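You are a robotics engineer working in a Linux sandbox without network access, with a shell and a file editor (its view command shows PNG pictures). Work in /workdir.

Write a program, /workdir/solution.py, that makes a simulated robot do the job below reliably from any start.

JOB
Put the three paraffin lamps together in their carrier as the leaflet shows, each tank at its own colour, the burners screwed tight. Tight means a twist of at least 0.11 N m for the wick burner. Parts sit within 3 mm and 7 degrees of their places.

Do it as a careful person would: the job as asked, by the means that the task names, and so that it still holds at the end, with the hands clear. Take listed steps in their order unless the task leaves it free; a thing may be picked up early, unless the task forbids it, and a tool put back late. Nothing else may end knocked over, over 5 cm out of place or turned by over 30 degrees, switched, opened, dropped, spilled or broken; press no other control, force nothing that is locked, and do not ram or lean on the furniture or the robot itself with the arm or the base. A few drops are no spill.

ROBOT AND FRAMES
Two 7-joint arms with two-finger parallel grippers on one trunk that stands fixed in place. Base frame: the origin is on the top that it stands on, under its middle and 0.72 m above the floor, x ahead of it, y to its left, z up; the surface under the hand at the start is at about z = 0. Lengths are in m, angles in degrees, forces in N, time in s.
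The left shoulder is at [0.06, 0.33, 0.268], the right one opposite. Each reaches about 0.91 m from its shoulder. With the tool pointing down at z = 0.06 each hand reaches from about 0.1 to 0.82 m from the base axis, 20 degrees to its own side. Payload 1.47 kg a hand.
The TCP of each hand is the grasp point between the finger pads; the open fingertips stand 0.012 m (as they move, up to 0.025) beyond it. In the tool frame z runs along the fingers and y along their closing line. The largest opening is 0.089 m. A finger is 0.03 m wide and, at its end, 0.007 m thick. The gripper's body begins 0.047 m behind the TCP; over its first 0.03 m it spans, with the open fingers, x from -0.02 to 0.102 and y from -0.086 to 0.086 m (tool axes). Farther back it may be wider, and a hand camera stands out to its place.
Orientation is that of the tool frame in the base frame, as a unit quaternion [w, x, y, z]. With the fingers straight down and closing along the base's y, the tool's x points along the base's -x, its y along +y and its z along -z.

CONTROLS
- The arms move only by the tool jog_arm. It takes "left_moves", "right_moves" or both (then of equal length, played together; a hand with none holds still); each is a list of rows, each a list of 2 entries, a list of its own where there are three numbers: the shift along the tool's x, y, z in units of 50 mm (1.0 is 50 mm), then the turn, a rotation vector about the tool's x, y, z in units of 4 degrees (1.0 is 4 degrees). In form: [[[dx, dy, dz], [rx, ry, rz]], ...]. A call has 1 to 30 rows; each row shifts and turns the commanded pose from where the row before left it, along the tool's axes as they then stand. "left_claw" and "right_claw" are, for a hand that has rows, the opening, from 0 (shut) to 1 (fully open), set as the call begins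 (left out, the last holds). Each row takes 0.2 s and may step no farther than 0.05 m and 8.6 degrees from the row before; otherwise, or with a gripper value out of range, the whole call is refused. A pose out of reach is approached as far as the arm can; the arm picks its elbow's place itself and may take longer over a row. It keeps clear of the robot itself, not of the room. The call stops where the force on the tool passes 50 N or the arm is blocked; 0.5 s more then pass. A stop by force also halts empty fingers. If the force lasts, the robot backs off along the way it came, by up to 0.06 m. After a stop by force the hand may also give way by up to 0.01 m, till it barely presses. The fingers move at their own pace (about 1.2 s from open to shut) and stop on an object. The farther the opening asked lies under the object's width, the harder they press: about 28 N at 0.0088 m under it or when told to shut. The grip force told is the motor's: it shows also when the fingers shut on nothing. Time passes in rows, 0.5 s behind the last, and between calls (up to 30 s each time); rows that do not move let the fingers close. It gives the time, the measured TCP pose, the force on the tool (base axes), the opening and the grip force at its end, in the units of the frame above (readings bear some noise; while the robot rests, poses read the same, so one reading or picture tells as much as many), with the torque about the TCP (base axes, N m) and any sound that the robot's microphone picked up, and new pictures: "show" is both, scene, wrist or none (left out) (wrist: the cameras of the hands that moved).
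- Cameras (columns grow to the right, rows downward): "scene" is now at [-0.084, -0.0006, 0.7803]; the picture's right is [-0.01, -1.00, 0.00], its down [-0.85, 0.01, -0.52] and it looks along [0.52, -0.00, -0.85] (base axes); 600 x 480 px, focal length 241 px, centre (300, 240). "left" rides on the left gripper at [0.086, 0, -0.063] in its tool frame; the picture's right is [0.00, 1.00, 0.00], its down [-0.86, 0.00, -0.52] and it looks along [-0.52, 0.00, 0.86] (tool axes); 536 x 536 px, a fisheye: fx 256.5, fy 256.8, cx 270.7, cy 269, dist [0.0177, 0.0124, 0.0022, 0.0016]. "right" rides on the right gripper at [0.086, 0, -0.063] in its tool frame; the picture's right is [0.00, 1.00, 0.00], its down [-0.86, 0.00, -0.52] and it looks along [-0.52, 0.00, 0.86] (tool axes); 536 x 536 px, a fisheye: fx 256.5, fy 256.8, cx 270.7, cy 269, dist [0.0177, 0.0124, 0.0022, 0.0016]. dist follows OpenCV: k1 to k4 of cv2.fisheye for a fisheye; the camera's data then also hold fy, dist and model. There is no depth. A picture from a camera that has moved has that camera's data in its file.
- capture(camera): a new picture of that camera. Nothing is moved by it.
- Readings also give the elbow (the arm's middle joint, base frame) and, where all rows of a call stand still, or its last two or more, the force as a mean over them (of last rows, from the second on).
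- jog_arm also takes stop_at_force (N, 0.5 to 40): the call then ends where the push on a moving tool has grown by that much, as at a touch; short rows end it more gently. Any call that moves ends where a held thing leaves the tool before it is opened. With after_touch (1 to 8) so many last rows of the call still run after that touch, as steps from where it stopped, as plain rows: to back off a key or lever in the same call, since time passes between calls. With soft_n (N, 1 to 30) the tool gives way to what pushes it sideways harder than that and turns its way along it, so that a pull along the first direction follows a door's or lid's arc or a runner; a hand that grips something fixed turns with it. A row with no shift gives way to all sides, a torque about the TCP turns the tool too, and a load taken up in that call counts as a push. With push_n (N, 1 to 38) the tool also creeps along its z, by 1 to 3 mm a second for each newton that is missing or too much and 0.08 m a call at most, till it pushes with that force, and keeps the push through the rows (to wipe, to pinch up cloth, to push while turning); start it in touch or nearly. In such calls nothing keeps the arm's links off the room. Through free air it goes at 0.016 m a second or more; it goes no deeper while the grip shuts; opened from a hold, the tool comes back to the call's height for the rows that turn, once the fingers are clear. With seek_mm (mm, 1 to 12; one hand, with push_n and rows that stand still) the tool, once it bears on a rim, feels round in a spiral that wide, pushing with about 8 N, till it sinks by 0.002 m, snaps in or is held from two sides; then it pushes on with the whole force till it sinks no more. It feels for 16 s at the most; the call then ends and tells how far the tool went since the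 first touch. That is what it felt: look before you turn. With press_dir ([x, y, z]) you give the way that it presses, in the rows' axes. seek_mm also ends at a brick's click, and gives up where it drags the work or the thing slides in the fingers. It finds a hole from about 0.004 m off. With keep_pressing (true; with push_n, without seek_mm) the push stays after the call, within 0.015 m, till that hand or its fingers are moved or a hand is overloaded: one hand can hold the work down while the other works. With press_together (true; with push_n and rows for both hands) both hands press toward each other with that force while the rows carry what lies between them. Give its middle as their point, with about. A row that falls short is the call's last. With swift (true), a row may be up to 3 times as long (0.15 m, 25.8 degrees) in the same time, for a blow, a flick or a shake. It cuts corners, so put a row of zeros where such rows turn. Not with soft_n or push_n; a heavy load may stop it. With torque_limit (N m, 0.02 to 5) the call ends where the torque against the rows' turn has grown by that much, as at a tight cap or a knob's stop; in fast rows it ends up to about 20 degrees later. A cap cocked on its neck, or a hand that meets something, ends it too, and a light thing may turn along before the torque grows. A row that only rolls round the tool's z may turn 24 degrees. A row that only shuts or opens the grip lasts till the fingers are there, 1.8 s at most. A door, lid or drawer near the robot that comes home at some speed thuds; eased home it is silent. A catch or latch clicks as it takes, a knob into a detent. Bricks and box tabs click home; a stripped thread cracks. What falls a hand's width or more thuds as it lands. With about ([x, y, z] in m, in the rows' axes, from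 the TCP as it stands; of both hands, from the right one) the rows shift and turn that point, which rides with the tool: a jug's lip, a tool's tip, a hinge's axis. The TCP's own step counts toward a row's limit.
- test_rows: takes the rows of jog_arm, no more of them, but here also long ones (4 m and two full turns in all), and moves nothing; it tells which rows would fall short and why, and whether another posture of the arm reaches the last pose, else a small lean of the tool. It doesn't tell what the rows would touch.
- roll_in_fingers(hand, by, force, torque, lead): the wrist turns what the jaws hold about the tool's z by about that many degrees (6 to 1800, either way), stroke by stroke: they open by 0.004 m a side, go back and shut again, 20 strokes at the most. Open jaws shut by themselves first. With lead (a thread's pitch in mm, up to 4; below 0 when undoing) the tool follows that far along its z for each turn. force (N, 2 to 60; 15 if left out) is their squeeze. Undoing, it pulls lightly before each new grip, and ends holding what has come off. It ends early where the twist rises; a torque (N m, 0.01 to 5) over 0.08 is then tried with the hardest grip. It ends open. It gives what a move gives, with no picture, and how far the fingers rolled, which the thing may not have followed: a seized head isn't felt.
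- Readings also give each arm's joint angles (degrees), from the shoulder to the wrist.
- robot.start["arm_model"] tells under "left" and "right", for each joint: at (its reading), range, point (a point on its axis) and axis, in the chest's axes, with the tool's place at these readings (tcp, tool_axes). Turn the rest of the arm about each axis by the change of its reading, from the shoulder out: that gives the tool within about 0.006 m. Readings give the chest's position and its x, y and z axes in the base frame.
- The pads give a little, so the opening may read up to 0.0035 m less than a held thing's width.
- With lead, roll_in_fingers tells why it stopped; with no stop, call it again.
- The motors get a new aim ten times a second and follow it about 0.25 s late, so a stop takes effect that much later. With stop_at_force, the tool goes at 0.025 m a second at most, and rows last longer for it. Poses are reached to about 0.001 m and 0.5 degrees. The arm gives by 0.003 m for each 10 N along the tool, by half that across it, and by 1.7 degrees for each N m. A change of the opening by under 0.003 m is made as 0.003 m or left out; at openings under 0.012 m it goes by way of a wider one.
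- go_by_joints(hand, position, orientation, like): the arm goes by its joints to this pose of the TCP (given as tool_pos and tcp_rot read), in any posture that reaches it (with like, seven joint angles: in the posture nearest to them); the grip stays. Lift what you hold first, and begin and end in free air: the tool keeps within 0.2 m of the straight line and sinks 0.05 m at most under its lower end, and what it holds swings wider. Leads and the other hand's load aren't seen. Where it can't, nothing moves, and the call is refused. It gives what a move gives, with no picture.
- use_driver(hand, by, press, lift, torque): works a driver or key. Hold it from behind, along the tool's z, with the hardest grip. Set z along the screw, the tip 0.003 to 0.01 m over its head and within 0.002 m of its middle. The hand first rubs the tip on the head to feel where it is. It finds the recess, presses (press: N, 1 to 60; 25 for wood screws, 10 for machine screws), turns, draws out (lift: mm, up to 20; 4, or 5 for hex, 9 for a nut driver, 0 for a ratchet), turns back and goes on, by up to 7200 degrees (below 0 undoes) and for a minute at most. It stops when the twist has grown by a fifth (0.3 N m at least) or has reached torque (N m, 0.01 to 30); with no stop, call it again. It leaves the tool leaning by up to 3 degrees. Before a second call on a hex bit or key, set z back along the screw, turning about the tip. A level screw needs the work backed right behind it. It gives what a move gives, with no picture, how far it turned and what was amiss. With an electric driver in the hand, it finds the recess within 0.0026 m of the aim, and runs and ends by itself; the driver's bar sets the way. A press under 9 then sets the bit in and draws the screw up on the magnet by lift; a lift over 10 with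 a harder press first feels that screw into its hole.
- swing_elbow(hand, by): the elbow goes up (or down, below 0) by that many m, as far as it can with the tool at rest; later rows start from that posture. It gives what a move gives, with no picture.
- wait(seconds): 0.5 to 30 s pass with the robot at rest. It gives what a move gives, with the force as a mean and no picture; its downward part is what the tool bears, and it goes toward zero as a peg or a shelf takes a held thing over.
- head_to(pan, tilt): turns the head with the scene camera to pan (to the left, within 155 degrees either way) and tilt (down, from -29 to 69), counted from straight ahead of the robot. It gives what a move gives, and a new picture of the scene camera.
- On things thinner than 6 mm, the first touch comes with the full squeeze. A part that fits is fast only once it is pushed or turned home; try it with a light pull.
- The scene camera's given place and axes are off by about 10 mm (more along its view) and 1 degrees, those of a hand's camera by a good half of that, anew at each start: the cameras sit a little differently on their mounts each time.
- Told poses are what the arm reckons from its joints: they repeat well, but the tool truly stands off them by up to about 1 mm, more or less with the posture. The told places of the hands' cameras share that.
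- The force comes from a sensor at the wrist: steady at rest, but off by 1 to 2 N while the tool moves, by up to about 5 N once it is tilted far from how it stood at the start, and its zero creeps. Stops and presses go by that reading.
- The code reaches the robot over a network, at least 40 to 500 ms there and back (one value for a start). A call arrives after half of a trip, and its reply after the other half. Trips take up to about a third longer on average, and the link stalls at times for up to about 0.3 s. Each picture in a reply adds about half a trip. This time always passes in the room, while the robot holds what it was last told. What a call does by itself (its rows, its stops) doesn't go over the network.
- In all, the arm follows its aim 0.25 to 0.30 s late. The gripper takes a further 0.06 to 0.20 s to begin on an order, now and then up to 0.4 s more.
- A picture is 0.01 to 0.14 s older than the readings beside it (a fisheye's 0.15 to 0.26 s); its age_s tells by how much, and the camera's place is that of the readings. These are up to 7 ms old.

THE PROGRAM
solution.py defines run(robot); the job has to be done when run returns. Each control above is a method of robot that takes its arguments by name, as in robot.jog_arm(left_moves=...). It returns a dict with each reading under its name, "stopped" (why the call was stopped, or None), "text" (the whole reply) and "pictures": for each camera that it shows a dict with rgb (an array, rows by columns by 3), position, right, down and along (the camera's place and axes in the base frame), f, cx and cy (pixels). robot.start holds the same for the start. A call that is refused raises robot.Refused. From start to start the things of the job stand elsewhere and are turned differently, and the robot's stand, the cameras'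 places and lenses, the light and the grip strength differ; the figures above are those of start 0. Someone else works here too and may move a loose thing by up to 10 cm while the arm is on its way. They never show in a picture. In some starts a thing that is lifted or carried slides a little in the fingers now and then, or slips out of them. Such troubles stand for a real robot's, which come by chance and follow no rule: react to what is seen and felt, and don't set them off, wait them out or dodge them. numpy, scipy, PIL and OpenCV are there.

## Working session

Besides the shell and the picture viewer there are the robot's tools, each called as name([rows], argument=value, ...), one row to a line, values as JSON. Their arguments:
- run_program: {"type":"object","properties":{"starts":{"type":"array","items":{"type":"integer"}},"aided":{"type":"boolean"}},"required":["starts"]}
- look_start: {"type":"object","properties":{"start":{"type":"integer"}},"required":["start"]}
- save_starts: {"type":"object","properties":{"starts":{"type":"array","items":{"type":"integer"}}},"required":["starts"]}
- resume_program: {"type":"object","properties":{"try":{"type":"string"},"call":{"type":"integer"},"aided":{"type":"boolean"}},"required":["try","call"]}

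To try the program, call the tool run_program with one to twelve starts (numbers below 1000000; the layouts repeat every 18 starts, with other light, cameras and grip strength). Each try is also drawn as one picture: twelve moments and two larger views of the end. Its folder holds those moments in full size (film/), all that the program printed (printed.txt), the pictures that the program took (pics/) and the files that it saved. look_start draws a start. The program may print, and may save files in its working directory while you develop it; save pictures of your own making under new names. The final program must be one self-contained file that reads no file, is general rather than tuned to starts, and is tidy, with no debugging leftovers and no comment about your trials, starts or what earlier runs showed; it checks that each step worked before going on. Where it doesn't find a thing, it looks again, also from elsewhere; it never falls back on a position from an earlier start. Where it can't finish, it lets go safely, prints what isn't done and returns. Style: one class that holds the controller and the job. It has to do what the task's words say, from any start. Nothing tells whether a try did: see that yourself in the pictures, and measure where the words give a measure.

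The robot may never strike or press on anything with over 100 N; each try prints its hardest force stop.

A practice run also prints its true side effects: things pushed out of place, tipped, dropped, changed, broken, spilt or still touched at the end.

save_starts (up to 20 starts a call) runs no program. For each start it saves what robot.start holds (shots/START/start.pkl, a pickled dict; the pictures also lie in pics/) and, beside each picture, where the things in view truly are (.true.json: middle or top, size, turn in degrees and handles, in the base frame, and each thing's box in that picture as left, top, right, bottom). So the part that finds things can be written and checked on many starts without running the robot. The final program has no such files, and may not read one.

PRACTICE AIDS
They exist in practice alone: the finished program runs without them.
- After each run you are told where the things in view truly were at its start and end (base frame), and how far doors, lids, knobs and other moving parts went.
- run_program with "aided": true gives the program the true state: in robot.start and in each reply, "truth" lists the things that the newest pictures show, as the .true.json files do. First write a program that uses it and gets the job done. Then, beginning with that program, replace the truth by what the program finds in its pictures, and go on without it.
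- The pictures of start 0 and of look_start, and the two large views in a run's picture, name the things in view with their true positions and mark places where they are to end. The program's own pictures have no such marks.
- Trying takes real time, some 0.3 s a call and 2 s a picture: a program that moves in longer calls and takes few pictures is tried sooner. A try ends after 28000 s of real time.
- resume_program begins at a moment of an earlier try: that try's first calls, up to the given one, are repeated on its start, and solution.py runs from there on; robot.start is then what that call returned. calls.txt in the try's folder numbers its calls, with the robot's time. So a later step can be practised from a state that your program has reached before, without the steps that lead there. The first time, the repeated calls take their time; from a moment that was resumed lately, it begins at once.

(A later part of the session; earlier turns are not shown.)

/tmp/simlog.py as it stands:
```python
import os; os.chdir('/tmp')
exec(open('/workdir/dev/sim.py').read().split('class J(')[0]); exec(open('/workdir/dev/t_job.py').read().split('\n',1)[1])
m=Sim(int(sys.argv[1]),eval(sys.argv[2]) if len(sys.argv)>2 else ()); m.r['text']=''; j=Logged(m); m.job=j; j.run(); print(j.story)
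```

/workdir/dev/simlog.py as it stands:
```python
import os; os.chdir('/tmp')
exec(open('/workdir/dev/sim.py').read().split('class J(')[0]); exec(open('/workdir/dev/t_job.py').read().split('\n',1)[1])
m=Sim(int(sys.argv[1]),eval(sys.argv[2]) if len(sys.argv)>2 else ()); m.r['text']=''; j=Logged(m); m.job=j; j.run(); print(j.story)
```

```bash
cd /workdir; cat dev/t_job.py dev/sim.py dev/simlog.py dev/tplan.py dev/mock.py dev/replay.py dev/lg.sh dev/base.py dev/mkworld.py
```

```text
    # dev
import pickle, time, traceback
np.set_printoptions(precision=4,suppress=True,linewidth=200)
def kind_of(t):
    n=t['name']
    if 'rail' in n or 'rack' in n or 'board' in n: return None
    return n.split()[0]+' tank' if 'tank' in n else 'burner' if 'wick' in n else 'dome' if 'dome' in n else 'chimney' if 'glass' in n else 'reflector' if 'reflector' in n else 'carrier' if 'carrier' in n else None
CEN=dict(tank=[.0053,0,.023],burner=[0,0,.03],dome=[0,0,.0125],chimney=[0,0,.048],reflector=[0,0,.0465],carrier=[0,0,.026])
def mm(v): return '['+' '.join('%.1f'%(x*1e3) for x in v)+']'
def six(d): return mm(d[:3,3])+'<'+' '.join('%.1f'%x for x in Rotation.from_matrix(d[:3,:3]).as_rotvec(degrees=True))+'>'
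class Logged(LampJob):
    def __init__(s,robot):
        s.log=open('log.txt','w'); s.snaps=open('snaps.pkl','wb'); s.t0=time.time(); s.ncall=0; s.truth=robot.start.get('truth') or []; s.errors=0; s.story=[]
        super().__init__(robot); pickle.dump({k:v for k,v in robot.start.items() if k!='pictures'},s.snaps)
    def note(s,*a): print(*a,file=s.log); s.log.flush()
    def say(s,*a): s.note('**',*a); s.story.append(' '.join(map(str,a)))
    def command(s,name,**k):
        t=time.time(); h=k.get('hand') or k.get('camera') or ('left' if 'left_moves' in k else 'right'); s.ncall+=1
        try: o=super().command(name,**k)
        except s.robot.Refused as e:
            s.say('REFUSED',s.ncall,name); s.note(h,'from',s.reading[h+'_joint angles'],'to',np.round(k.get('like',[]),1).tolist(),np.round(k.get('position',[]),3),str(e)[:300]); raise
        r=s.reading; extra={a:(round(b,3) if isinstance(b,float) else b) for a,b in k.items() if a not in('hand','position','orientation','like','camera') and not a.endswith('_moves')}
        s.truth=o.get('truth') or s.truth; off=np.abs(np.array(k['like'])-r[h+'_joint angles']).max() if 'like' in k else 0
        s.note(' ',s.ncall,'%.1f'%r['clock'],name[:4],h[0],r[h+'_tool_pos'],np.round(r[h+'_joint angles']).astype(int).tolist(),'w',r[h+'_gripper_width'],'F',r[h+'_contact_force'],extra or '','OFF %s'%np.round(k['like']).astype(int).tolist() if off>12 else '',(o.get('stopped') or '')[:160],[(a,b) for a,b in o.items() if 'sound' in a or 'hear' in a] or '')
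        if name=='roll_in_fingers' or 'heard' in o['text'] or 'thud' in o['text']: s.note('TEXT',o['text'][:900].replace('\n',' '))
        if o.get('stopped') and 'as much as was asked' not in o['stopped'] and name!='roll_in_fingers': s.say('STOPPED',s.ncall,name,o['stopped'][:70])
        if o.get('pictures'):
            for hand,p in o['pictures'].items():
                pickle.dump(dict(call=s.ncall,hand=hand,pic={a:b for a,b in p.items() if a!='rgb'},truth=o.get('truth'),reading={a:b for a,b in r.items() if a not in('pictures','truth','text')},
                    things=[vars(t) for t in s.things],held={a:[i for i,t in enumerate(s.things) if t is b] for a,b in s.held.items()},correction=s.correction,stack=[f.name for f in traceback.extract_stack()[-7:-1]]),s.snaps); s.snaps.flush()
        return o
    def true(s,part,pose=None,frame=None):
        pose=part.pose if pose is None else pose; c=apply(pose,CEN[family(part.kind)]); T=[t for t in s.truth if kind_of(t)==part.kind]
        if not T: return 'unseen'
        t=min(T,key=lambda t:np.linalg.norm(t['centre']-c)); d=t['centre']-c
        return 'true-est '+mm(d if frame is None else d@frame[:3,:3])+' tilt %d/%.1f yaw %d/%.1f'%(t['tilt'],tilt(pose),t['yaw'],heading(pose[:3,0])-90)
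    def survey(s):
        super().survey(); s.note('SURVEY',s.missing(),[six(s.correction[h]) for h in HANDS])
        for t in s.things[1:]: s.note('   ',t.kind,six(t.pose),round(getattr(t,'likeness',0),2))
        if s.missing(): s.say('missing',s.missing())
    def plan(s,part,place,hands):
        t=time.process_time(); p=super().plan(part,place,hands)
        s.note('PLAN',part.kind,middle(part).round(3),'tilt %.0f'%tilt(part.pose),p and(p.hand,'pitch',p.pitch,'cost %.1f'%p.cost,p.final,p.centred),'cpu %.1f'%(time.process_time()-t))
        if p is None: s.say('NOPLAN',s.ncall,part.kind)
        return p
    def travel(s,h,g):
        r=super().travel(h,g)
        if not r: s.say('NOROUTE',s.ncall,h); s.note(np.degrees(g).round())
        return r
    def identify(s,part,poses,views):
        r=super().identify(part,poses,views)
        if not s.unexplored: s.note('IDENT',part.kind,'%.2f'%part.likeness,s.true(part))
        return r
    def search(s,*a): s.say('SEARCH',s.ncall,s.missing()); super().search(*a); s.say('->',s.ncall,s.missing())
    def grasp(s,part,plan):
        r=super().grasp(part,plan); T=s.tool(plan.hand)
        s.note('GRASP',r,s.opening(plan.hand),r and six(part.grip@plan.grip),r and s.true(part,T@part.grip,T))
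        if not r: s.say('MISSED',s.ncall,part.kind)
        return r
    def measure_held(s,view):
        part=s.held[view.hand]; g=part.grip; before=s.true(part,view.tool@g,view.tool); super().measure_held(view); c=CEN[family(part.kind)]
        s.note('HELD',part.kind,'prior:',before,'| moved',mm(apply(part.grip,c)-apply(g,c)),'foot',mm(part.grip[:3,3]-g[:3,3]),'like %.2f'%s.likeness(part,part.pose,[view]),'| reading-view',six(invert(view.tool)@s.tool(view.hand)))
    def measure_base(s,place,view):
        b=s.base(place); P=b.pose; r=super().measure_base(place,view)
        s.note('BASE',b.kind,r,six(invert(level(P))@level(b.pose)),'like %.2f'%s.likeness(b,b.pose,[view]),s.true(b))
        if not r: s.say('CARRIER MOVED',s.ncall)
        return r
    def lower(s,hand,goal,entry,push):
        g=super().lower(hand,goal,entry,push); part=s.held[hand]; s.note('LOWER',part.kind,'gap %.1f'%(g*1e3),'off',mm(((s.tool(hand)@part.grip)-goal)[:2,3]),s.true(part,s.tool(hand)@part.grip))
        if g>STEPS[family(part.kind)].slack: s.say('rim',s.ncall,family(part.kind),'%.0f'%(g*1e3))
        return g
    def screw(s,hand):
        z=s.tool(hand)[2,3]; r=super().screw(hand); s.note('SCREW',r,'sank %.1f'%((z-s.tool(hand)[2,3])*1e3))
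        if not r: s.say('NOT TIGHT',s.ncall)
        return r
    def confirm(s,place,part,view):
        n=s.ncall; r=super().confirm(place,part,view); s.note('CONFIRM',place.paint,part.kind,r,six(invert(s.seat(place))@part.pose),'like %.2f'%s.likeness(part,part.pose,[view]),s.true(part,s.seat(place)))
        if not r or s.ncall>n: s.say('confirm',s.ncall,part.kind,r)
        return r
    def install(s,part,place):
        s.note('INSTALL',place.paint,place.step,s.reading['clock'])
        try: super().install(part,place)
        except (Stuck,s.robot.Refused): raise
        except Exception:
            s.errors+=1; s.say('ERROR',s.ncall,traceback.format_exc()[-400:])
            if s.errors>2 or any(s.held.values()): raise Stuck('errors')
def run(robot):
    j=Logged(robot)
    try: j.run()
    finally: print('real',round(time.time()-j.t0),'sim',j.reading['clock'],'calls',j.ncall,'; '.join(j.story)[:900])
import sys; sys.path.insert(0,'/workdir/dev')
from draw import *
exec(src(),globals())
from mock import Mock
import time
RGB={'red':(170,25,30),'green':(30,130,70),'blue':(50,80,170),'brass':(205,165,40),'copper':(175,80,40),'black':(15,12,10),'white':(215,215,215),'board':(165,120,95),'rim':(200,200,200),None:(120,85,65)}
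class Sim(Mock):
    def __init__(s,n,events=()):
        super().__init__(n%18); s.events=dict(events); s.rng=np.random.default_rng(n); s.hold={h:None for h in HANDS}; s.grasps=0; s.pics=0
        s.world=[Record(**d) for d in pickle.load(open(f'/workdir/dev/world{n}.pkl','rb'))]; s.car=s.world[2]
        for t in s.world:
            if t.kind in LOOKS and tilt(t.pose)<8 and 'tank' not in t.kind: t.pose=level(t.pose)
            if t.kind=='burner' and tilt(t.pose)<8: t.pose[2,3]=0.011
        s.err={h:nudge(s.rng.normal(size=6)*[.003,.003,.003,.005,.005,.005]) for h in HANDS}; s.rays={}; s.cams=s.start['pictures']
        s.job=LampJob(s); s.start=dict(s.start,pictures={h:s.picture(h) for h in HANDS})
    def pose(s,h):
        w,x,y,z=s.r[h+'_tcp_rot']; return nudge(np.r_[s.r[h+'_tool_pos'],Rotation.from_quat([x,y,z,w]).as_rotvec()])
    def picture(s,h):
        p=dict(s.cams[h]); T=s.pose(h); told=T@CAMERA_MOUNT; C=told@s.err[h]; s.pics+=1
        if h not in s.rays:
            g=np.stack(np.meshgrid(np.arange(536.),np.arange(536.)),-1).reshape(-1,2); d=(g-[p['cx'],p['cy']])/[p['f'],p['fy']]; r=np.linalg.norm(d,axis=1); a=np.linspace(0,1.7,500)
            th=np.interp(r,a*np.polyval(np.r_[p['dist'][::-1],1],a**2),a); s.rays[h]=np.c_[unit(d)*np.sin(th)[:,None],np.cos(th)].astype(np.float32)
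        R=s.rays[h]@C[:3,:3].T; eye=C[:3,3]; z=np.where(R[:,2]<0,-eye[2]/np.minimum(R[:,2],-1e-6),9); im=np.where(z[:,None]<2,[[205,170,125]],[[70,75,60]]).astype(np.float32)
        v=Record(pose=C,lens=np.r_[p['dist'][::-1],1],focal=np.array([p['f'],p['fy']]),centre=np.array([p['cx'],p['cy']]))
        for t in sorted(s.world,key=lambda t:t.kind=='chimney'):
            if t.kind in('room','stand'): continue
            c=mesh(t.kind).corners; m=apply(t.pose,(c.min(0)+c.max(0))/2)-eye; rad=np.linalg.norm(np.ptp(c,axis=0))/2
            I=np.flatnonzero((m@m-np.maximum(R@m,0)**2<rad**2))
            for i in np.array_split(I,len(I)//8000+1):
                if not len(i): continue
                D=depths(t.kind,apply(invert(t.pose),eye),R[i]@t.pose[:3,:3]); d=D.min(1); k=D.argmin(1); ok=d<z[i]
                if t.kind=='chimney': im[i[ok]]*=[0.72,0.8,0.8]; continue
                im[i[ok]]=np.array([RGB[q.colour] for q in SHAPES[t.kind]])[k[ok]]; z[i[ok]]=d[ok]
        im=im.reshape(536,536,3).astype(np.uint8); a=np.linspace(0,6.29,40)
        for t in s.world:
            if t.kind in('chimney','reflector'):
                P=np.c_[.0136*np.cos(a),.0136*np.sin(a),0*a+.096] if t.kind=='chimney' else np.c_[0*a,.0262*np.cos(a),.0665+.0262*np.sin(a)]
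                cv2.polylines(im,[(project(v,apply(t.pose,P))*16).round().astype(np.int32)],True,(235,240,240),2,cv2.LINE_AA,4)
        for b in gripper_balls(s.r[h+'_gripper_width'])[:]:
            q=apply(T,b[:3]); d=np.linalg.norm(q-eye)
            if d>1.6*b[3]: cv2.circle(im,tuple(project(v,q).round().astype(int).tolist()),int(b[3]/d*256),(20,20,22),-1)
        im=(cv2.GaussianBlur(im,(0,0),0.7)+s.rng.normal(size=im.shape)*2).clip(0,255).astype(np.uint8); s.last=im
        p.update(rgb=im,position=told[:3,3].tolist(),right=told[:3,0].tolist(),down=told[:3,1].tolist(),along=told[:3,2].tolist()); return p
    def seats(s,kind):
        st=STEPS[family(kind)]
        if 'tank' in kind: return [s.car.pose@shift(y=y)@st.seat for y in POCKETS.values()]
        return [t.pose@st.seat for t in s.world if family(t.kind)==st.base and getattr(t,'seated',0)]
    def sync(s):
        s.r['stopped']=None; s.r['pictures']={}
        for h in HANDS:
            if s.hold[h]: s.hold[h].pose=s.pose(h)@s.hold[h].grip
    def go_by_joints(s,hand,**k):
        before=s.pose(hand); super().go_by_joints(hand,**k); s.sync(); t=s.hold[hand]; e=s.events.get(s.grasps)
        if t and e in('drop','lie','slide'):
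            s.events.pop(s.grasps); print('   EVENT',e,t.kind)
            if e=='slide': t.grip=shift(z=0.004)@t.grip; s.sync()
            else:
                s.drop(t,blend(before,s.pose(hand),0.4)[:2,3],e=='lie'); s.hold[hand]=None; s.r[hand+'_gripper_width']=0.0; s.r['stopped']='the thing left the fingers'
        if not t and e=='move':
            t=min([t for t in s.world if t.kind in LOOKS and not getattr(t,'seated',0) and t.kind!='reflector'],key=lambda t:np.linalg.norm(middle(t)-s.pose(hand)[:3,3]))
            if np.linalg.norm(middle(t)-s.pose(hand)[:3,3])<0.13: s.events.pop(s.grasps); print('   EVENT move',t.kind); s.drop(t,middle(t)[:2],False)
        if not t and e=='carrier':
            s.events.pop(s.grasps); print('   EVENT carrier'); d=shift(-0.03,0.04)@s.car.pose@turn('z',8)@invert(s.car.pose)
            for u in s.world:
                if u is s.car or getattr(u,'seated',0): u.pose=d@u.pose
        return s.r
    def drop(s,t,xy,lie):
        so=[q for u in s.world if u is not t and u.kind!='room' for q in placed(u.pose,SHAPES[u.kind])]
        for i in range(300):
            a=s.rng.uniform(0,7); p=xy+s.rng.uniform(0.04,0.1+i/2000)*np.array([np.cos(a),np.sin(a)])
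            if distance(np.r_[p,0][None],so)[0]>0.045 and abs(p[1]-s.car.pose[1,3])<0.55: break
        P=[q for q in resting_poses(t.kind,p,0) if (tilt(q)>5)==(lie or t.kind in('burner','reflector'))]; t.pose=P[s.rng.integers(len(P))]; print('     now at',t.pose[:3,3],round(tilt(t.pose)))
    def jog_arm(s,show=None,stop_at_force=None,**k):
        h='left' if 'left_moves' in k else 'right'; w0=s.r[h+'_gripper_width']; super().jog_arm(**k); s.sync(); t=s.hold[h]
        if h+'_claw' in k and k[h+'_claw']==0 and not t:
            for u in s.world:
                if u.kind in LOOKS:
                    st=STEPS[family(u.kind)]; g=invert(s.pose(h))@u.pose; q=apply(g,UP*st.height)
                    if abs(q[0])<0.012 and abs(q[1])<0.012 and -0.01<q[2]<0.026:
                        side=st.sides[-1 if abs(g[1,0])>0.7 else 0]; u.grip=shift(y=-apply(g,[side[1],0,st.height])[1])@g; s.hold[h]=u; s.r[h+'_gripper_width']=side[2]; s.grasps+=1; s.sync()
        elif h+'_claw' in k and t and k[h+'_claw']*.089>w0:
            s.hold[h]=None; t.seated=0
            for S in s.seats(t.kind):
                if np.linalg.norm((S-t.pose)[:3,3])<0.0025: t.seated=1
        elif stop_at_force and t:
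            st=STEPS[family(t.kind)]; lift=-apply(t.pose,mesh(t.kind).corners)[:,2].min()
            for S in s.seats(t.kind):
                d=np.linalg.norm((S-t.pose)[:2,3])
                if d<0.02: lift=S[2,3]-t.pose[2,3]+(0.005*(t.kind=='burner') if d<(0.0015 if t.kind in('chimney','reflector') else 0.003) else st.entry)
            if lift>0: s.r[h+'_tool_pos']=(np.array(s.r[h+'_tool_pos'])+lift*UP).tolist(); s.sync(); s.r['stopped']='the force changed by as much as was asked'
        if show: s.r['pictures']={h:s.picture(h)}
        return s.r
    def roll_in_fingers(s,hand,**k):
        s.r=dict(s.r); s.r[hand+'_tool_pos']=(np.array(s.r[hand+'_tool_pos'])-0.005*UP).tolist(); s.sync(); s.hold[hand].seated=1; s.hold[hand]=None; s.r[hand+'_gripper_width']+=0.008
        s.r['text']='the twist rose to the torque asked for'; return s.r
class J(LampJob):
    def install(s,part,place):
        t=time.time(); n=s.robot.pics; super().install(part,place); print(' ',place.paint,place.step,'OK' if place.part else '--',s.robot.pics-n,end=';',flush=True)
    def plan(s,part,place,hands):
        r=super().plan(part,place,hands)
        if r is None:
            print(' NOPLAN',part.kind,middle(part).round(3),round(tilt(part.pose)),round(heading(part.pose[:3,2])),hands,end='')
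            pickle.dump(([vars(t) for t in s.things],s.reading,[i for i,t in enumerate(s.things) if t is part][0],s.seat(place)),open(f'/tmp/noplan{sys.argv[1]}.pkl','wb'))
        return r
    def travel(s,h,g):
        r=super().travel(h,g)
< truncated lines 197-206 >
...().split('class J(')[0]); exec(open('/workdir/dev/t_job.py').read().split('\n',1)[1])
m=Sim(int(sys.argv[1]),eval(sys.argv[2]) if len(sys.argv)>2 else ()); m.r['text']=''; j=Logged(m); m.job=j; j.run(); print(j.story)
import sys; sys.path.insert(0,'/workdir/dev')
from draw import *
exec(src(),globals())
from mock import Mock
import time
class J(LampJob):
    def look(s,hand,opening=None):
        if opening is not None: s.set_opening(hand,opening)
        s.looks+=1
        if s.held[hand]: s.held[hand].pose=s.tool(hand)@s.held[hand].grip
        return Record(hand=hand,tool=s.tool(hand),pose=s.tool(hand)@CAMERA_MOUNT)
    def set_opening(s,hand,o,**k): return super().set_opening(hand,s.w if o==0 else o)
    def grasp(s,part,plan):
        s.w=plan.width; s.txt+=' | %s %s t%d p%d c%.1f%s'%(family(part.kind)[0],plan.hand[0],tilt(part.pose),plan.pitch,plan.cost,'' if plan.final else ' STAND%d'%tilt(plan.goals[0])); return super().grasp(part,plan)
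    def inspect(s,part,views):
        if len(views)<2: s.txt+=' ONEVIEW'
        else: s.sep.append(angle(views[0].pose[:3,3]-middle(part),views[1].pose[:3,3]-middle(part)))
        if tilt(part.pose)<4 and len(spins(part.kind))>2: part.pose=shift(*part.pose[:3,3])
        return True
    def measure_base(s,*a): return True
    def measure_held(s,*a): pass
    def confirm(s,place,part,view): part.pose=s.seat(place); return True
    def screw(s,h): return True
    def lower(s,hand,goal,entry,push):
        s.glide(hand,goal@invert(s.held[hand].grip)); return 0
    def survey(s):
        s.things=[Record(**d) for d in pickle.load(open(f'/workdir/dev/world{s.n}.pkl','rb'))]; s.room,s.carrier=s.things[1:3]
        for h in HANDS: s.rise(h,max(0,0.33-s.tool(h)[2,3]))
        s.unexplored=False
    def travel(s,h,g):
        r=super().travel(h,g); s.travels+=1
        if not r: s.txt+=' NOROUTE'
        return r
    def plan(s,part,place,hands):
        r=super().plan(part,place,hands)
        if r is None: s.txt+=' NOPLAN(%s)'%part.kind
        return r
for n in map(int,sys.argv[1:]):
    m=Mock(n%18); j=J(m); m.job=j; j.n=n; j.txt=''; j.looks=j.travels=0; j.sep=[]; t0=time.time()
    j.run(); print(n,j.txt,'\n    calls',m.n,'travels',j.travels,'looks',j.looks,'sep',round(min(j.sep)),'cpu %.0f'%(time.time()-t0),flush=True)
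import pickle,numpy as np
from scipy.spatial.transform import Rotation
class Mock:
    class Refused(Exception): pass
    def __init__(s,n):
        s.start=pickle.load(open(f'/workdir/shots/{n}/start.pkl','rb')); s.r={k:v for k,v in s.start.items() if k!='pictures'}; s.n=0
    def go_by_joints(s,hand,position,orientation,like):
        s.n+=1; s.r=dict(s.r); s.r[hand+'_tool_pos']=position; s.r[hand+'_tcp_rot']=orientation; s.r[hand+'_joint angles']=np.round(like,1).tolist(); return s.r
    def jog_arm(s,**k):
        s.n+=1; s.r=dict(s.r)
        for h in('left','right'):
            if h+'_claw' in k: s.r[h+'_gripper_width']=k[h+'_claw']*0.089
            if h+'_moves' not in k: continue
            T=s.job.tool(h); q=s.job.joints(h)[None]
            for d,r in k[h+'_moves']:
                M=np.eye(4); M[:3,3]=np.array(d)*0.05; M[:3,:3]=Rotation.from_rotvec(np.array(r)*4,degrees=True).as_matrix(); T=T@M; q,_=s.job.solve(s.job.arms[h],T[None],q,6)
            x,y,z,w=Rotation.from_matrix(T[:3,:3]).as_quat(); s.r[h+'_tool_pos']=T[:3,3].tolist(); s.r[h+'_tcp_rot']=[w,x,y,z]; s.r[h+'_joint angles']=np.degrees(q[0]).round(1).tolist()
        return s.r
    def capture(s,camera): return {'pictures':{camera:dict(rgb=np.zeros((2,2,3),np.uint8))}}
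import sys; sys.path.insert(0,'/workdir/dev')
from draw import *
import copy,types
exec(src(),globals())
CEN=dict(tank=[.0053,0,.023],burner=[0,0,.03],dome=[0,0,.0125],chimney=[0,0,.048],reflector=[0,0,.0465],carrier=[0,0,.026])
def kind_of(t):
    n=t['name']
    if 'rail' in n or 'rack' in n or 'board' in n: return None
    return n.split()[0]+' tank' if 'tank' in n else 'burner' if 'wick' in n else 'dome' if 'dome' in n else 'chimney' if 'glass' in n else 'reflector' if 'reflector' in n else 'carrier' if 'carrier' in n else None
def mm(v): return '['+' '.join('%.1f'%(x*1e3) for x in v)+']'
def six(d): return mm(d[:3,3])+'<'+' '.join('%.1f'%x for x in Rotation.from_matrix(d[:3,:3]).as_rotvec(degrees=True))+'>'
class Run:
    def __init__(s,name):
        s.dir=glob.glob(f'/workdir/runs/{name}')[0]; f=open(s.dir+'/snaps.pkl','rb'); L=[]
        try:
            while 1: L.append(pickle.load(f))
        except EOFError: pass
        s.start=L[0]; s.snaps=L[1:]; P=[p for p in sorted(glob.glob(s.dir+'/pics/*.png')) if not os.path.basename(p).startswith('000')]
        for a,p in zip(s.snaps,P): a['file']=p
        s.by={a['call']:a for a in s.snaps}; s.j=None
    def rgb(s,c): return cv2.imread(s.by[c]['file'])[:,:,::-1].copy()
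    def job(s,c):
        a=s.by[c]
        if s.j is None:
            class R:
                start=s.start
                class Refused(Exception): pass
            s.j=LampJob(R())
        j=s.j; j.reading=a['reading']; j.things=[Record(**t) for t in copy.deepcopy(a['things'])]; j.correction=dict(a['correction']); j.unexplored=False
        j.held={h:(j.things[i[0]] if i else None) for h,i in a['held'].items()}
        for t in j.things:
            if t.kind in('room','carrier'): setattr(j,t.kind,t)
        return j
    def view(s,c):
        a=s.by[c]; j=s.j; r=j.reading; j.reading=a['reading']; v=j.make_view(a['hand'],dict(a['pic'],rgb=s.rgb(c))); j.reading=r; return v
    def truth(s,c,kind,near=None):
        T=[t for t in s.by[c]['truth'] if kind_of(t)==kind]
        return T if near is None else min(T,key=lambda t:np.linalg.norm(np.array(t['centre'])-near)) if T else None
def true_pose(t):
    k=family(kind_of(t)); return shift(*t['centre'])@turn('z',t['yaw']+90)@shift(*-np.array(CEN[k]))
def crop(view,point,half=0.05,size=300,draw=(),job=None,maps=None):
    c=project(view,np.asarray(point)); r=half/np.linalg.norm(point-view.pose[:3,3])*view.focal[0]; k=size/2/r
    M=np.array([[k,0,size/2-k*c[0]],[0,k,size/2-k*c[1]]]); base=view.rgb if maps is None else np.dstack([view.maps[COLOURS.index(m)] for m in maps])
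    im=cv2.warpAffine(base,M,(size,size),flags=cv2.INTER_CUBIC)
    for kind,pose,col in draw:
        p,o,_=outline(kind,apply(invert(pose),view.pose[:3,3])); px=project(view,apply(pose,p))@M[:,:2].T+M[:,2]
        for x,y in px: cv2.circle(im,(int(round(x)),int(round(y))),1,col,-1)
    return im
#!/bin/bash
# usage: lg.sh run from to [all]
f=$(ls -d /workdir/runs/$1*)/log.txt
awk -v a=$2 -v b=$3 '/^  [0-9]+ [0-9.]+ /{n=$1} n>=a&&n<=b' $f | sed -e 's/true-est/t-e/g; s/ | reading-view.*//; s/; the commanded pose.*//; s/the push on the tool grew by as much as was asked.*/TOUCH/; s/  */ /g' | { [ -z "$4" ] && grep -v '^ [0-9]* [0-9.]* ' || cat; } | cut -c1-${W:-230}
import math, time, json, pickle
import numpy as np, cv2
from scipy.spatial.transform import Rotation as Rot
np.set_printoptions(precision=4,suppress=True,linewidth=200)
def rz(a): return Rot.from_euler('z',a,degrees=True).as_matrix()
def ry(a): return Rot.from_euler('y',a,degrees=True).as_matrix()
def rx(a): return Rot.from_euler('x',a,degrees=True).as_matrix()
DOWN=np.diag([-1.,1,-1])
def down(yaw=0,pitch=0): return rz(yaw)@DOWN@ry(pitch)
def q2m(q): return Rot.from_quat([q[1],q[2],q[3],q[0]]).as_matrix()
def m2q(R):
    q=Rot.from_matrix(R).as_quat(); return [float(q[3]),float(q[0]),float(q[1]),float(q[2])]
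class B:
    def __init__(s,robot):
        s.r=robot; s.last=robot.start; s.n=0; s.truth=robot.start.get('truth')
    def pose(s,h): return np.array(s.last[h+'_tool_pos']),q2m(s.last[h+'_tcp_rot'])
    def call(s,name,**k):
        o=getattr(s.r,name)(**k)
        if 'left_tool_pos' in o: s.last=o
        if o.get('stopped'): print('STOPPED',name,o['stopped'])
        return o
    def rows(s,h,p,R,step=0.045,ang=8.0):
        p0,R0=s.pose(h); p=np.array(p,float)
        rv=Rot.from_matrix(R0.T@R).as_rotvec()
        n=max(1,math.ceil(np.linalg.norm(p-p0)/step),math.ceil(np.degrees(np.linalg.norm(rv))/ang))
        out=[]
        for i in range(n):
            Ri=R0@Rot.from_rotvec(rv*i/n).as_matrix()
            out.append([(Ri.T@(p-p0)/n/0.05).tolist(),(np.degrees(rv)/n/4).tolist()])
        return out
    def move(s,h,p,R=None,claw=None,step=0.045,ang=8.0,**k):
        if R is None: R=s.pose(h)[1]
        rows=s.rows(h,p,R,step,ang)
        while rows:
            a={h+'_moves':rows[:30]}; rows=rows[30:]
            if claw is not None: a[h+'_claw']=claw
            o=s.call('jog_arm',**a,**k)
            if o.get('stopped'): break
        q,Q=s.pose(h)
        e=q-np.array(p); ea=np.degrees(Rot.from_matrix(R.T@Q).magnitude())
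        if np.linalg.norm(e)>0.002 or ea>1: print('  off',h,e,ea)
        return o
    def claw(s,h,w,**k):
        return s.call('jog_arm',**{h+'_moves':[[[0,0,0],[0,0,0]]],h+'_claw':float(np.clip(w/0.089,0,1))},**k)
    def go(s,h,p,R,like=None):
        a=dict(hand=h,position=[float(v) for v in p],orientation=m2q(R))
        if like is not None: a['like']=[float(v) for v in like]
        return s.call('go_by_joints',**a)
    def snap(s,cam,tag=''):
        o=s.call('capture',camera=cam)
        pic=o['pictures'][cam]
        d={k:v for k,v in o.items() if k!='pictures'}; d['pic']=pic; d['last']={k:v for k,v in s.last.items() if k not in('pictures','arm_model')}
        pickle.dump(d,open(f's{s.n:03d}_{cam}_{tag}.pkl','wb')); s.n+=1
        return pic
    def view(s,h,target,dist,yaw,pitch,tag=''):
        R=down(yaw,pitch); al=R@np.array([-0.518,0,0.855]); c=np.array(target)-al*dist
        p=c-R@np.array([0.086,0,-0.063])
        s.move(h,p,R); print(tag,p,s.last[h+'_joint angles'])
        return s.snap(h,tag)
import numpy as np
from scipy.spatial.transform import Rotation as Rot
class Arm:
    def __init__(s,model,chest):
        s.at=np.radians(model['at']); s.lim=np.radians(model['range'])
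        s.pt=np.array(model['point'])+chest; s.ax=np.array(model['axis']); s.ax/=np.linalg.norm(s.ax,axis=1)[:,None]
        s.tcp=np.array(model['tcp'])+chest; s.R=np.array(model['tool_axes']).T
        s.K=np.array([np.cross(np.eye(3),a) for a in s.ax])
    def fk(s,q):
        q=np.atleast_2d(q); d=q-s.at; n=len(q)
        R=np.tile(np.eye(3),(n,1,1)); t=np.zeros((n,3)); P=np.zeros((n,7,3)); A=P.copy()
        for j in range(7):
            P[:,j]=R@s.pt[j]+t; A[:,j]=R@s.ax[j]
            Rj=np.eye(3)+np.sin(d[:,j])[:,None,None]*s.K[j]+(1-np.cos(d[:,j]))[:,None,None]*(s.K[j]@s.K[j])
            R=R@Rj; t=P[:,j]-R@s.pt[j]
        return R@s.tcp+t,R@s.R,P,A
    def ik(s,p,R,q,it=30,W=None):
        q=np.atleast_2d(q).astype(float).copy(); W=np.ones(7) if W is None else W
        for _ in range(it):
            x,Q,P,A=s.fk(q)
            e=np.concatenate([p-x,Rot.from_matrix(R@Q.transpose(0,2,1)).as_rotvec()*0.3],1)
            J=np.concatenate([np.cross(A,x[:,None]-P),A*0.3],2)*W[None,:,None]
            dq=(J@np.linalg.solve(J.transpose(0,2,1)@J+1e-4*np.eye(6),e[...,None]))[...,0]*W
            q+=dq*np.minimum(1,0.4/np.maximum(np.abs(dq).max(1),1e-9))[:,None]
            q=np.clip(q,s.lim[:,0],s.lim[:,1])
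        return q,np.linalg.norm(e,axis=1)
class B2(B):
    def __init__(s,robot):
        super().__init__(robot)
        st=robot.start
        if 'arm_model' not in st: st=pickle.load(open('/workdir/shots/0/start.pkl','rb'))
        s.arm={h:Arm(st['arm_model'][h],np.array(st['chest position'])) for h in('left','right')}
        s.rng=np.random.default_rng(0)
    def q(s,h): return np.radians(s.last[h+'_joint angles'])
    def posture(s,h,p,R):
        a=s.arm[h]; seeds=s.rng.uniform(a.lim[:,0],a.lim[:,1],(120,7)); seeds[:,1]*=0.4; seeds[:,2]*=0.5; seeds[:,4]*=0.4; seeds[:,3]=2; seeds[:,5]=1.3
        seeds[0]=s.q(h)
        q,e=a.ik(np.array(p,float),R,seeds,40); q=q[e<2e-4]
        _,_,P,_=a.fk(q)
        marg=np.minimum(q-a.lim[:,0],a.lim[:,1]-q)
        c=0.5*q[:,2]**2+0.2*q[:,4]**2+(np.maximum(0,0.35-marg)**2).sum(1)*20+np.maximum(0,-0.42-P[:,3,1])*30+np.maximum(0,0.42-P[:,3,2])*20+0.05*((q-s.q(h))**2).sum(1)
        return np.degrees(q[np.argmin(c)])
    def goto(s,h,p,R):
        like=s.posture(h,p,R); t=s.last['clock']
        o=s.go(h,p,R,like); print('goto',h,np.array(p),like.round(0),o[h+'_joint angles'],round(o['clock']-t,1),(s.pose(h)[0]-p)*1e3)
        return o
    def look(s,h,target,dist,yaw,pitch,tag='',R=None):
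        R=down(yaw,pitch) if R is None else R
        al=R@np.array([-0.518,0,0.855]); c=np.array(target)-al*dist
        p=c-R@np.array([0.0865,0,-0.063])
        s.goto(h,p,R); s.call('wait',seconds=0.6)
        return s.snap(h,tag)
def tip(w): return 0.012+math.sqrt(0.055**2-(0.035465-(0.089-w)/2)**2)-0.042
class B3(B2):
    def say(s,h,tag=''):
        o=s.last; print(tag,'t',o['clock'],'p',o[h+'_tool_pos'],'F',o[h+'_contact_force'],'T',o[h+'_ft_torque'],'w',o[h+'_gripper_width'],o[h+'_finger_force'],[ (k,v) for k,v in o.items() if not k.startswith(('left_','right_','chest','head','clock','text','pictures','truth','stopped'))],o.get('stopped') or '')
    def exact(s,h,p,R,**k):
        s.move(h,p,R,**k)
    def pick(s,h,xy,tipz,w,R,open_w=None,lift=0.1):
        p=np.r_[xy,tipz+tip(w)]
        s.goto(h,p+[0,0,0.09],R); s.move(h,p+[0,0,0.04],R,claw=(open_w or w+0.02)/0.089); s.move(h,p,R,step=0.015); s.say(h,'at')
        s.claw(h,0); s.say(h,'grip'); s.move(h,p+[0,0,lift],R,step=0.02); s.say(h,'lifted')
    def lower(s,h,dz,f,step=0.002,**k):
        p,R=s.pose(h); n=math.ceil(dz/step); d=(R.T@[0,0,-dz/n/0.05]).tolist()
        o=s.call('jog_arm',**{h+'_moves':[[d,[0,0,0]]]*n},stop_at_force=f,**k); s.say(h,'lower'); return o
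    def tr(s,*names):
        o=s.call('capture',camera='scene')
        for t in o['truth']:
            if any(n in t['name'] for n in names): print('    ',t['name'],t['centre'],t['yaw'],t['tilt'],t['foot_top_z'])
from pv import *
for n in map(int,sys.argv[1:]):
    j,V=setup(n); P=shift(*j.car[:2]); t0=time.time()
    j.carrier.pose=j.room.pose=P; j.things+=[j.room,j.carrier,Record(kind='leaflet',pose=P@shift(0.133))]
    vs=[v for v in V if v.tag[:3] in('sur','sta') or v.tag=='cal4']
    for k in('rack','rail'): j.things.append(j.find_board(k,vs))
    for slot in SLOTS: j.things.append(Record(kind='reflector',pose=j.things[5].pose@shift(slot,0,0.008),tries=0))
    j.take_stock(vs)
    T=[t for v in V[:2]+vs for t in v.truth if kind_of(t)]; s=''
    for f in j.things[6:]:
        k=f.kind; cen=apply(f.pose,[0.005,0,0.023] if 'tank' in k else [0,0,dict(burner=.03,dome=.0125,chimney=.048,reflector=0.047)[k]])
        t=min([t for t in T if kind_of(t)==k],key=lambda t:np.linalg.norm(t['centre']-cen)); e=np.linalg.norm(t['centre']-cen)*1e3
        s+=' |%s %.2f e%.0f'%(family(k)[0],getattr(f,'likeness',0),e)+(' t%.0f/%d'%(tilt(f.pose),t['tilt']) if max(tilt(f.pose),t['tilt'])>2 else '')
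    print(n,j.missing(),s,round(time.time()-t0,1),flush=True)
    pickle.dump([vars(t) for t in j.things],open(f'/workdir/dev/world{n}.pkl','wb'))
```

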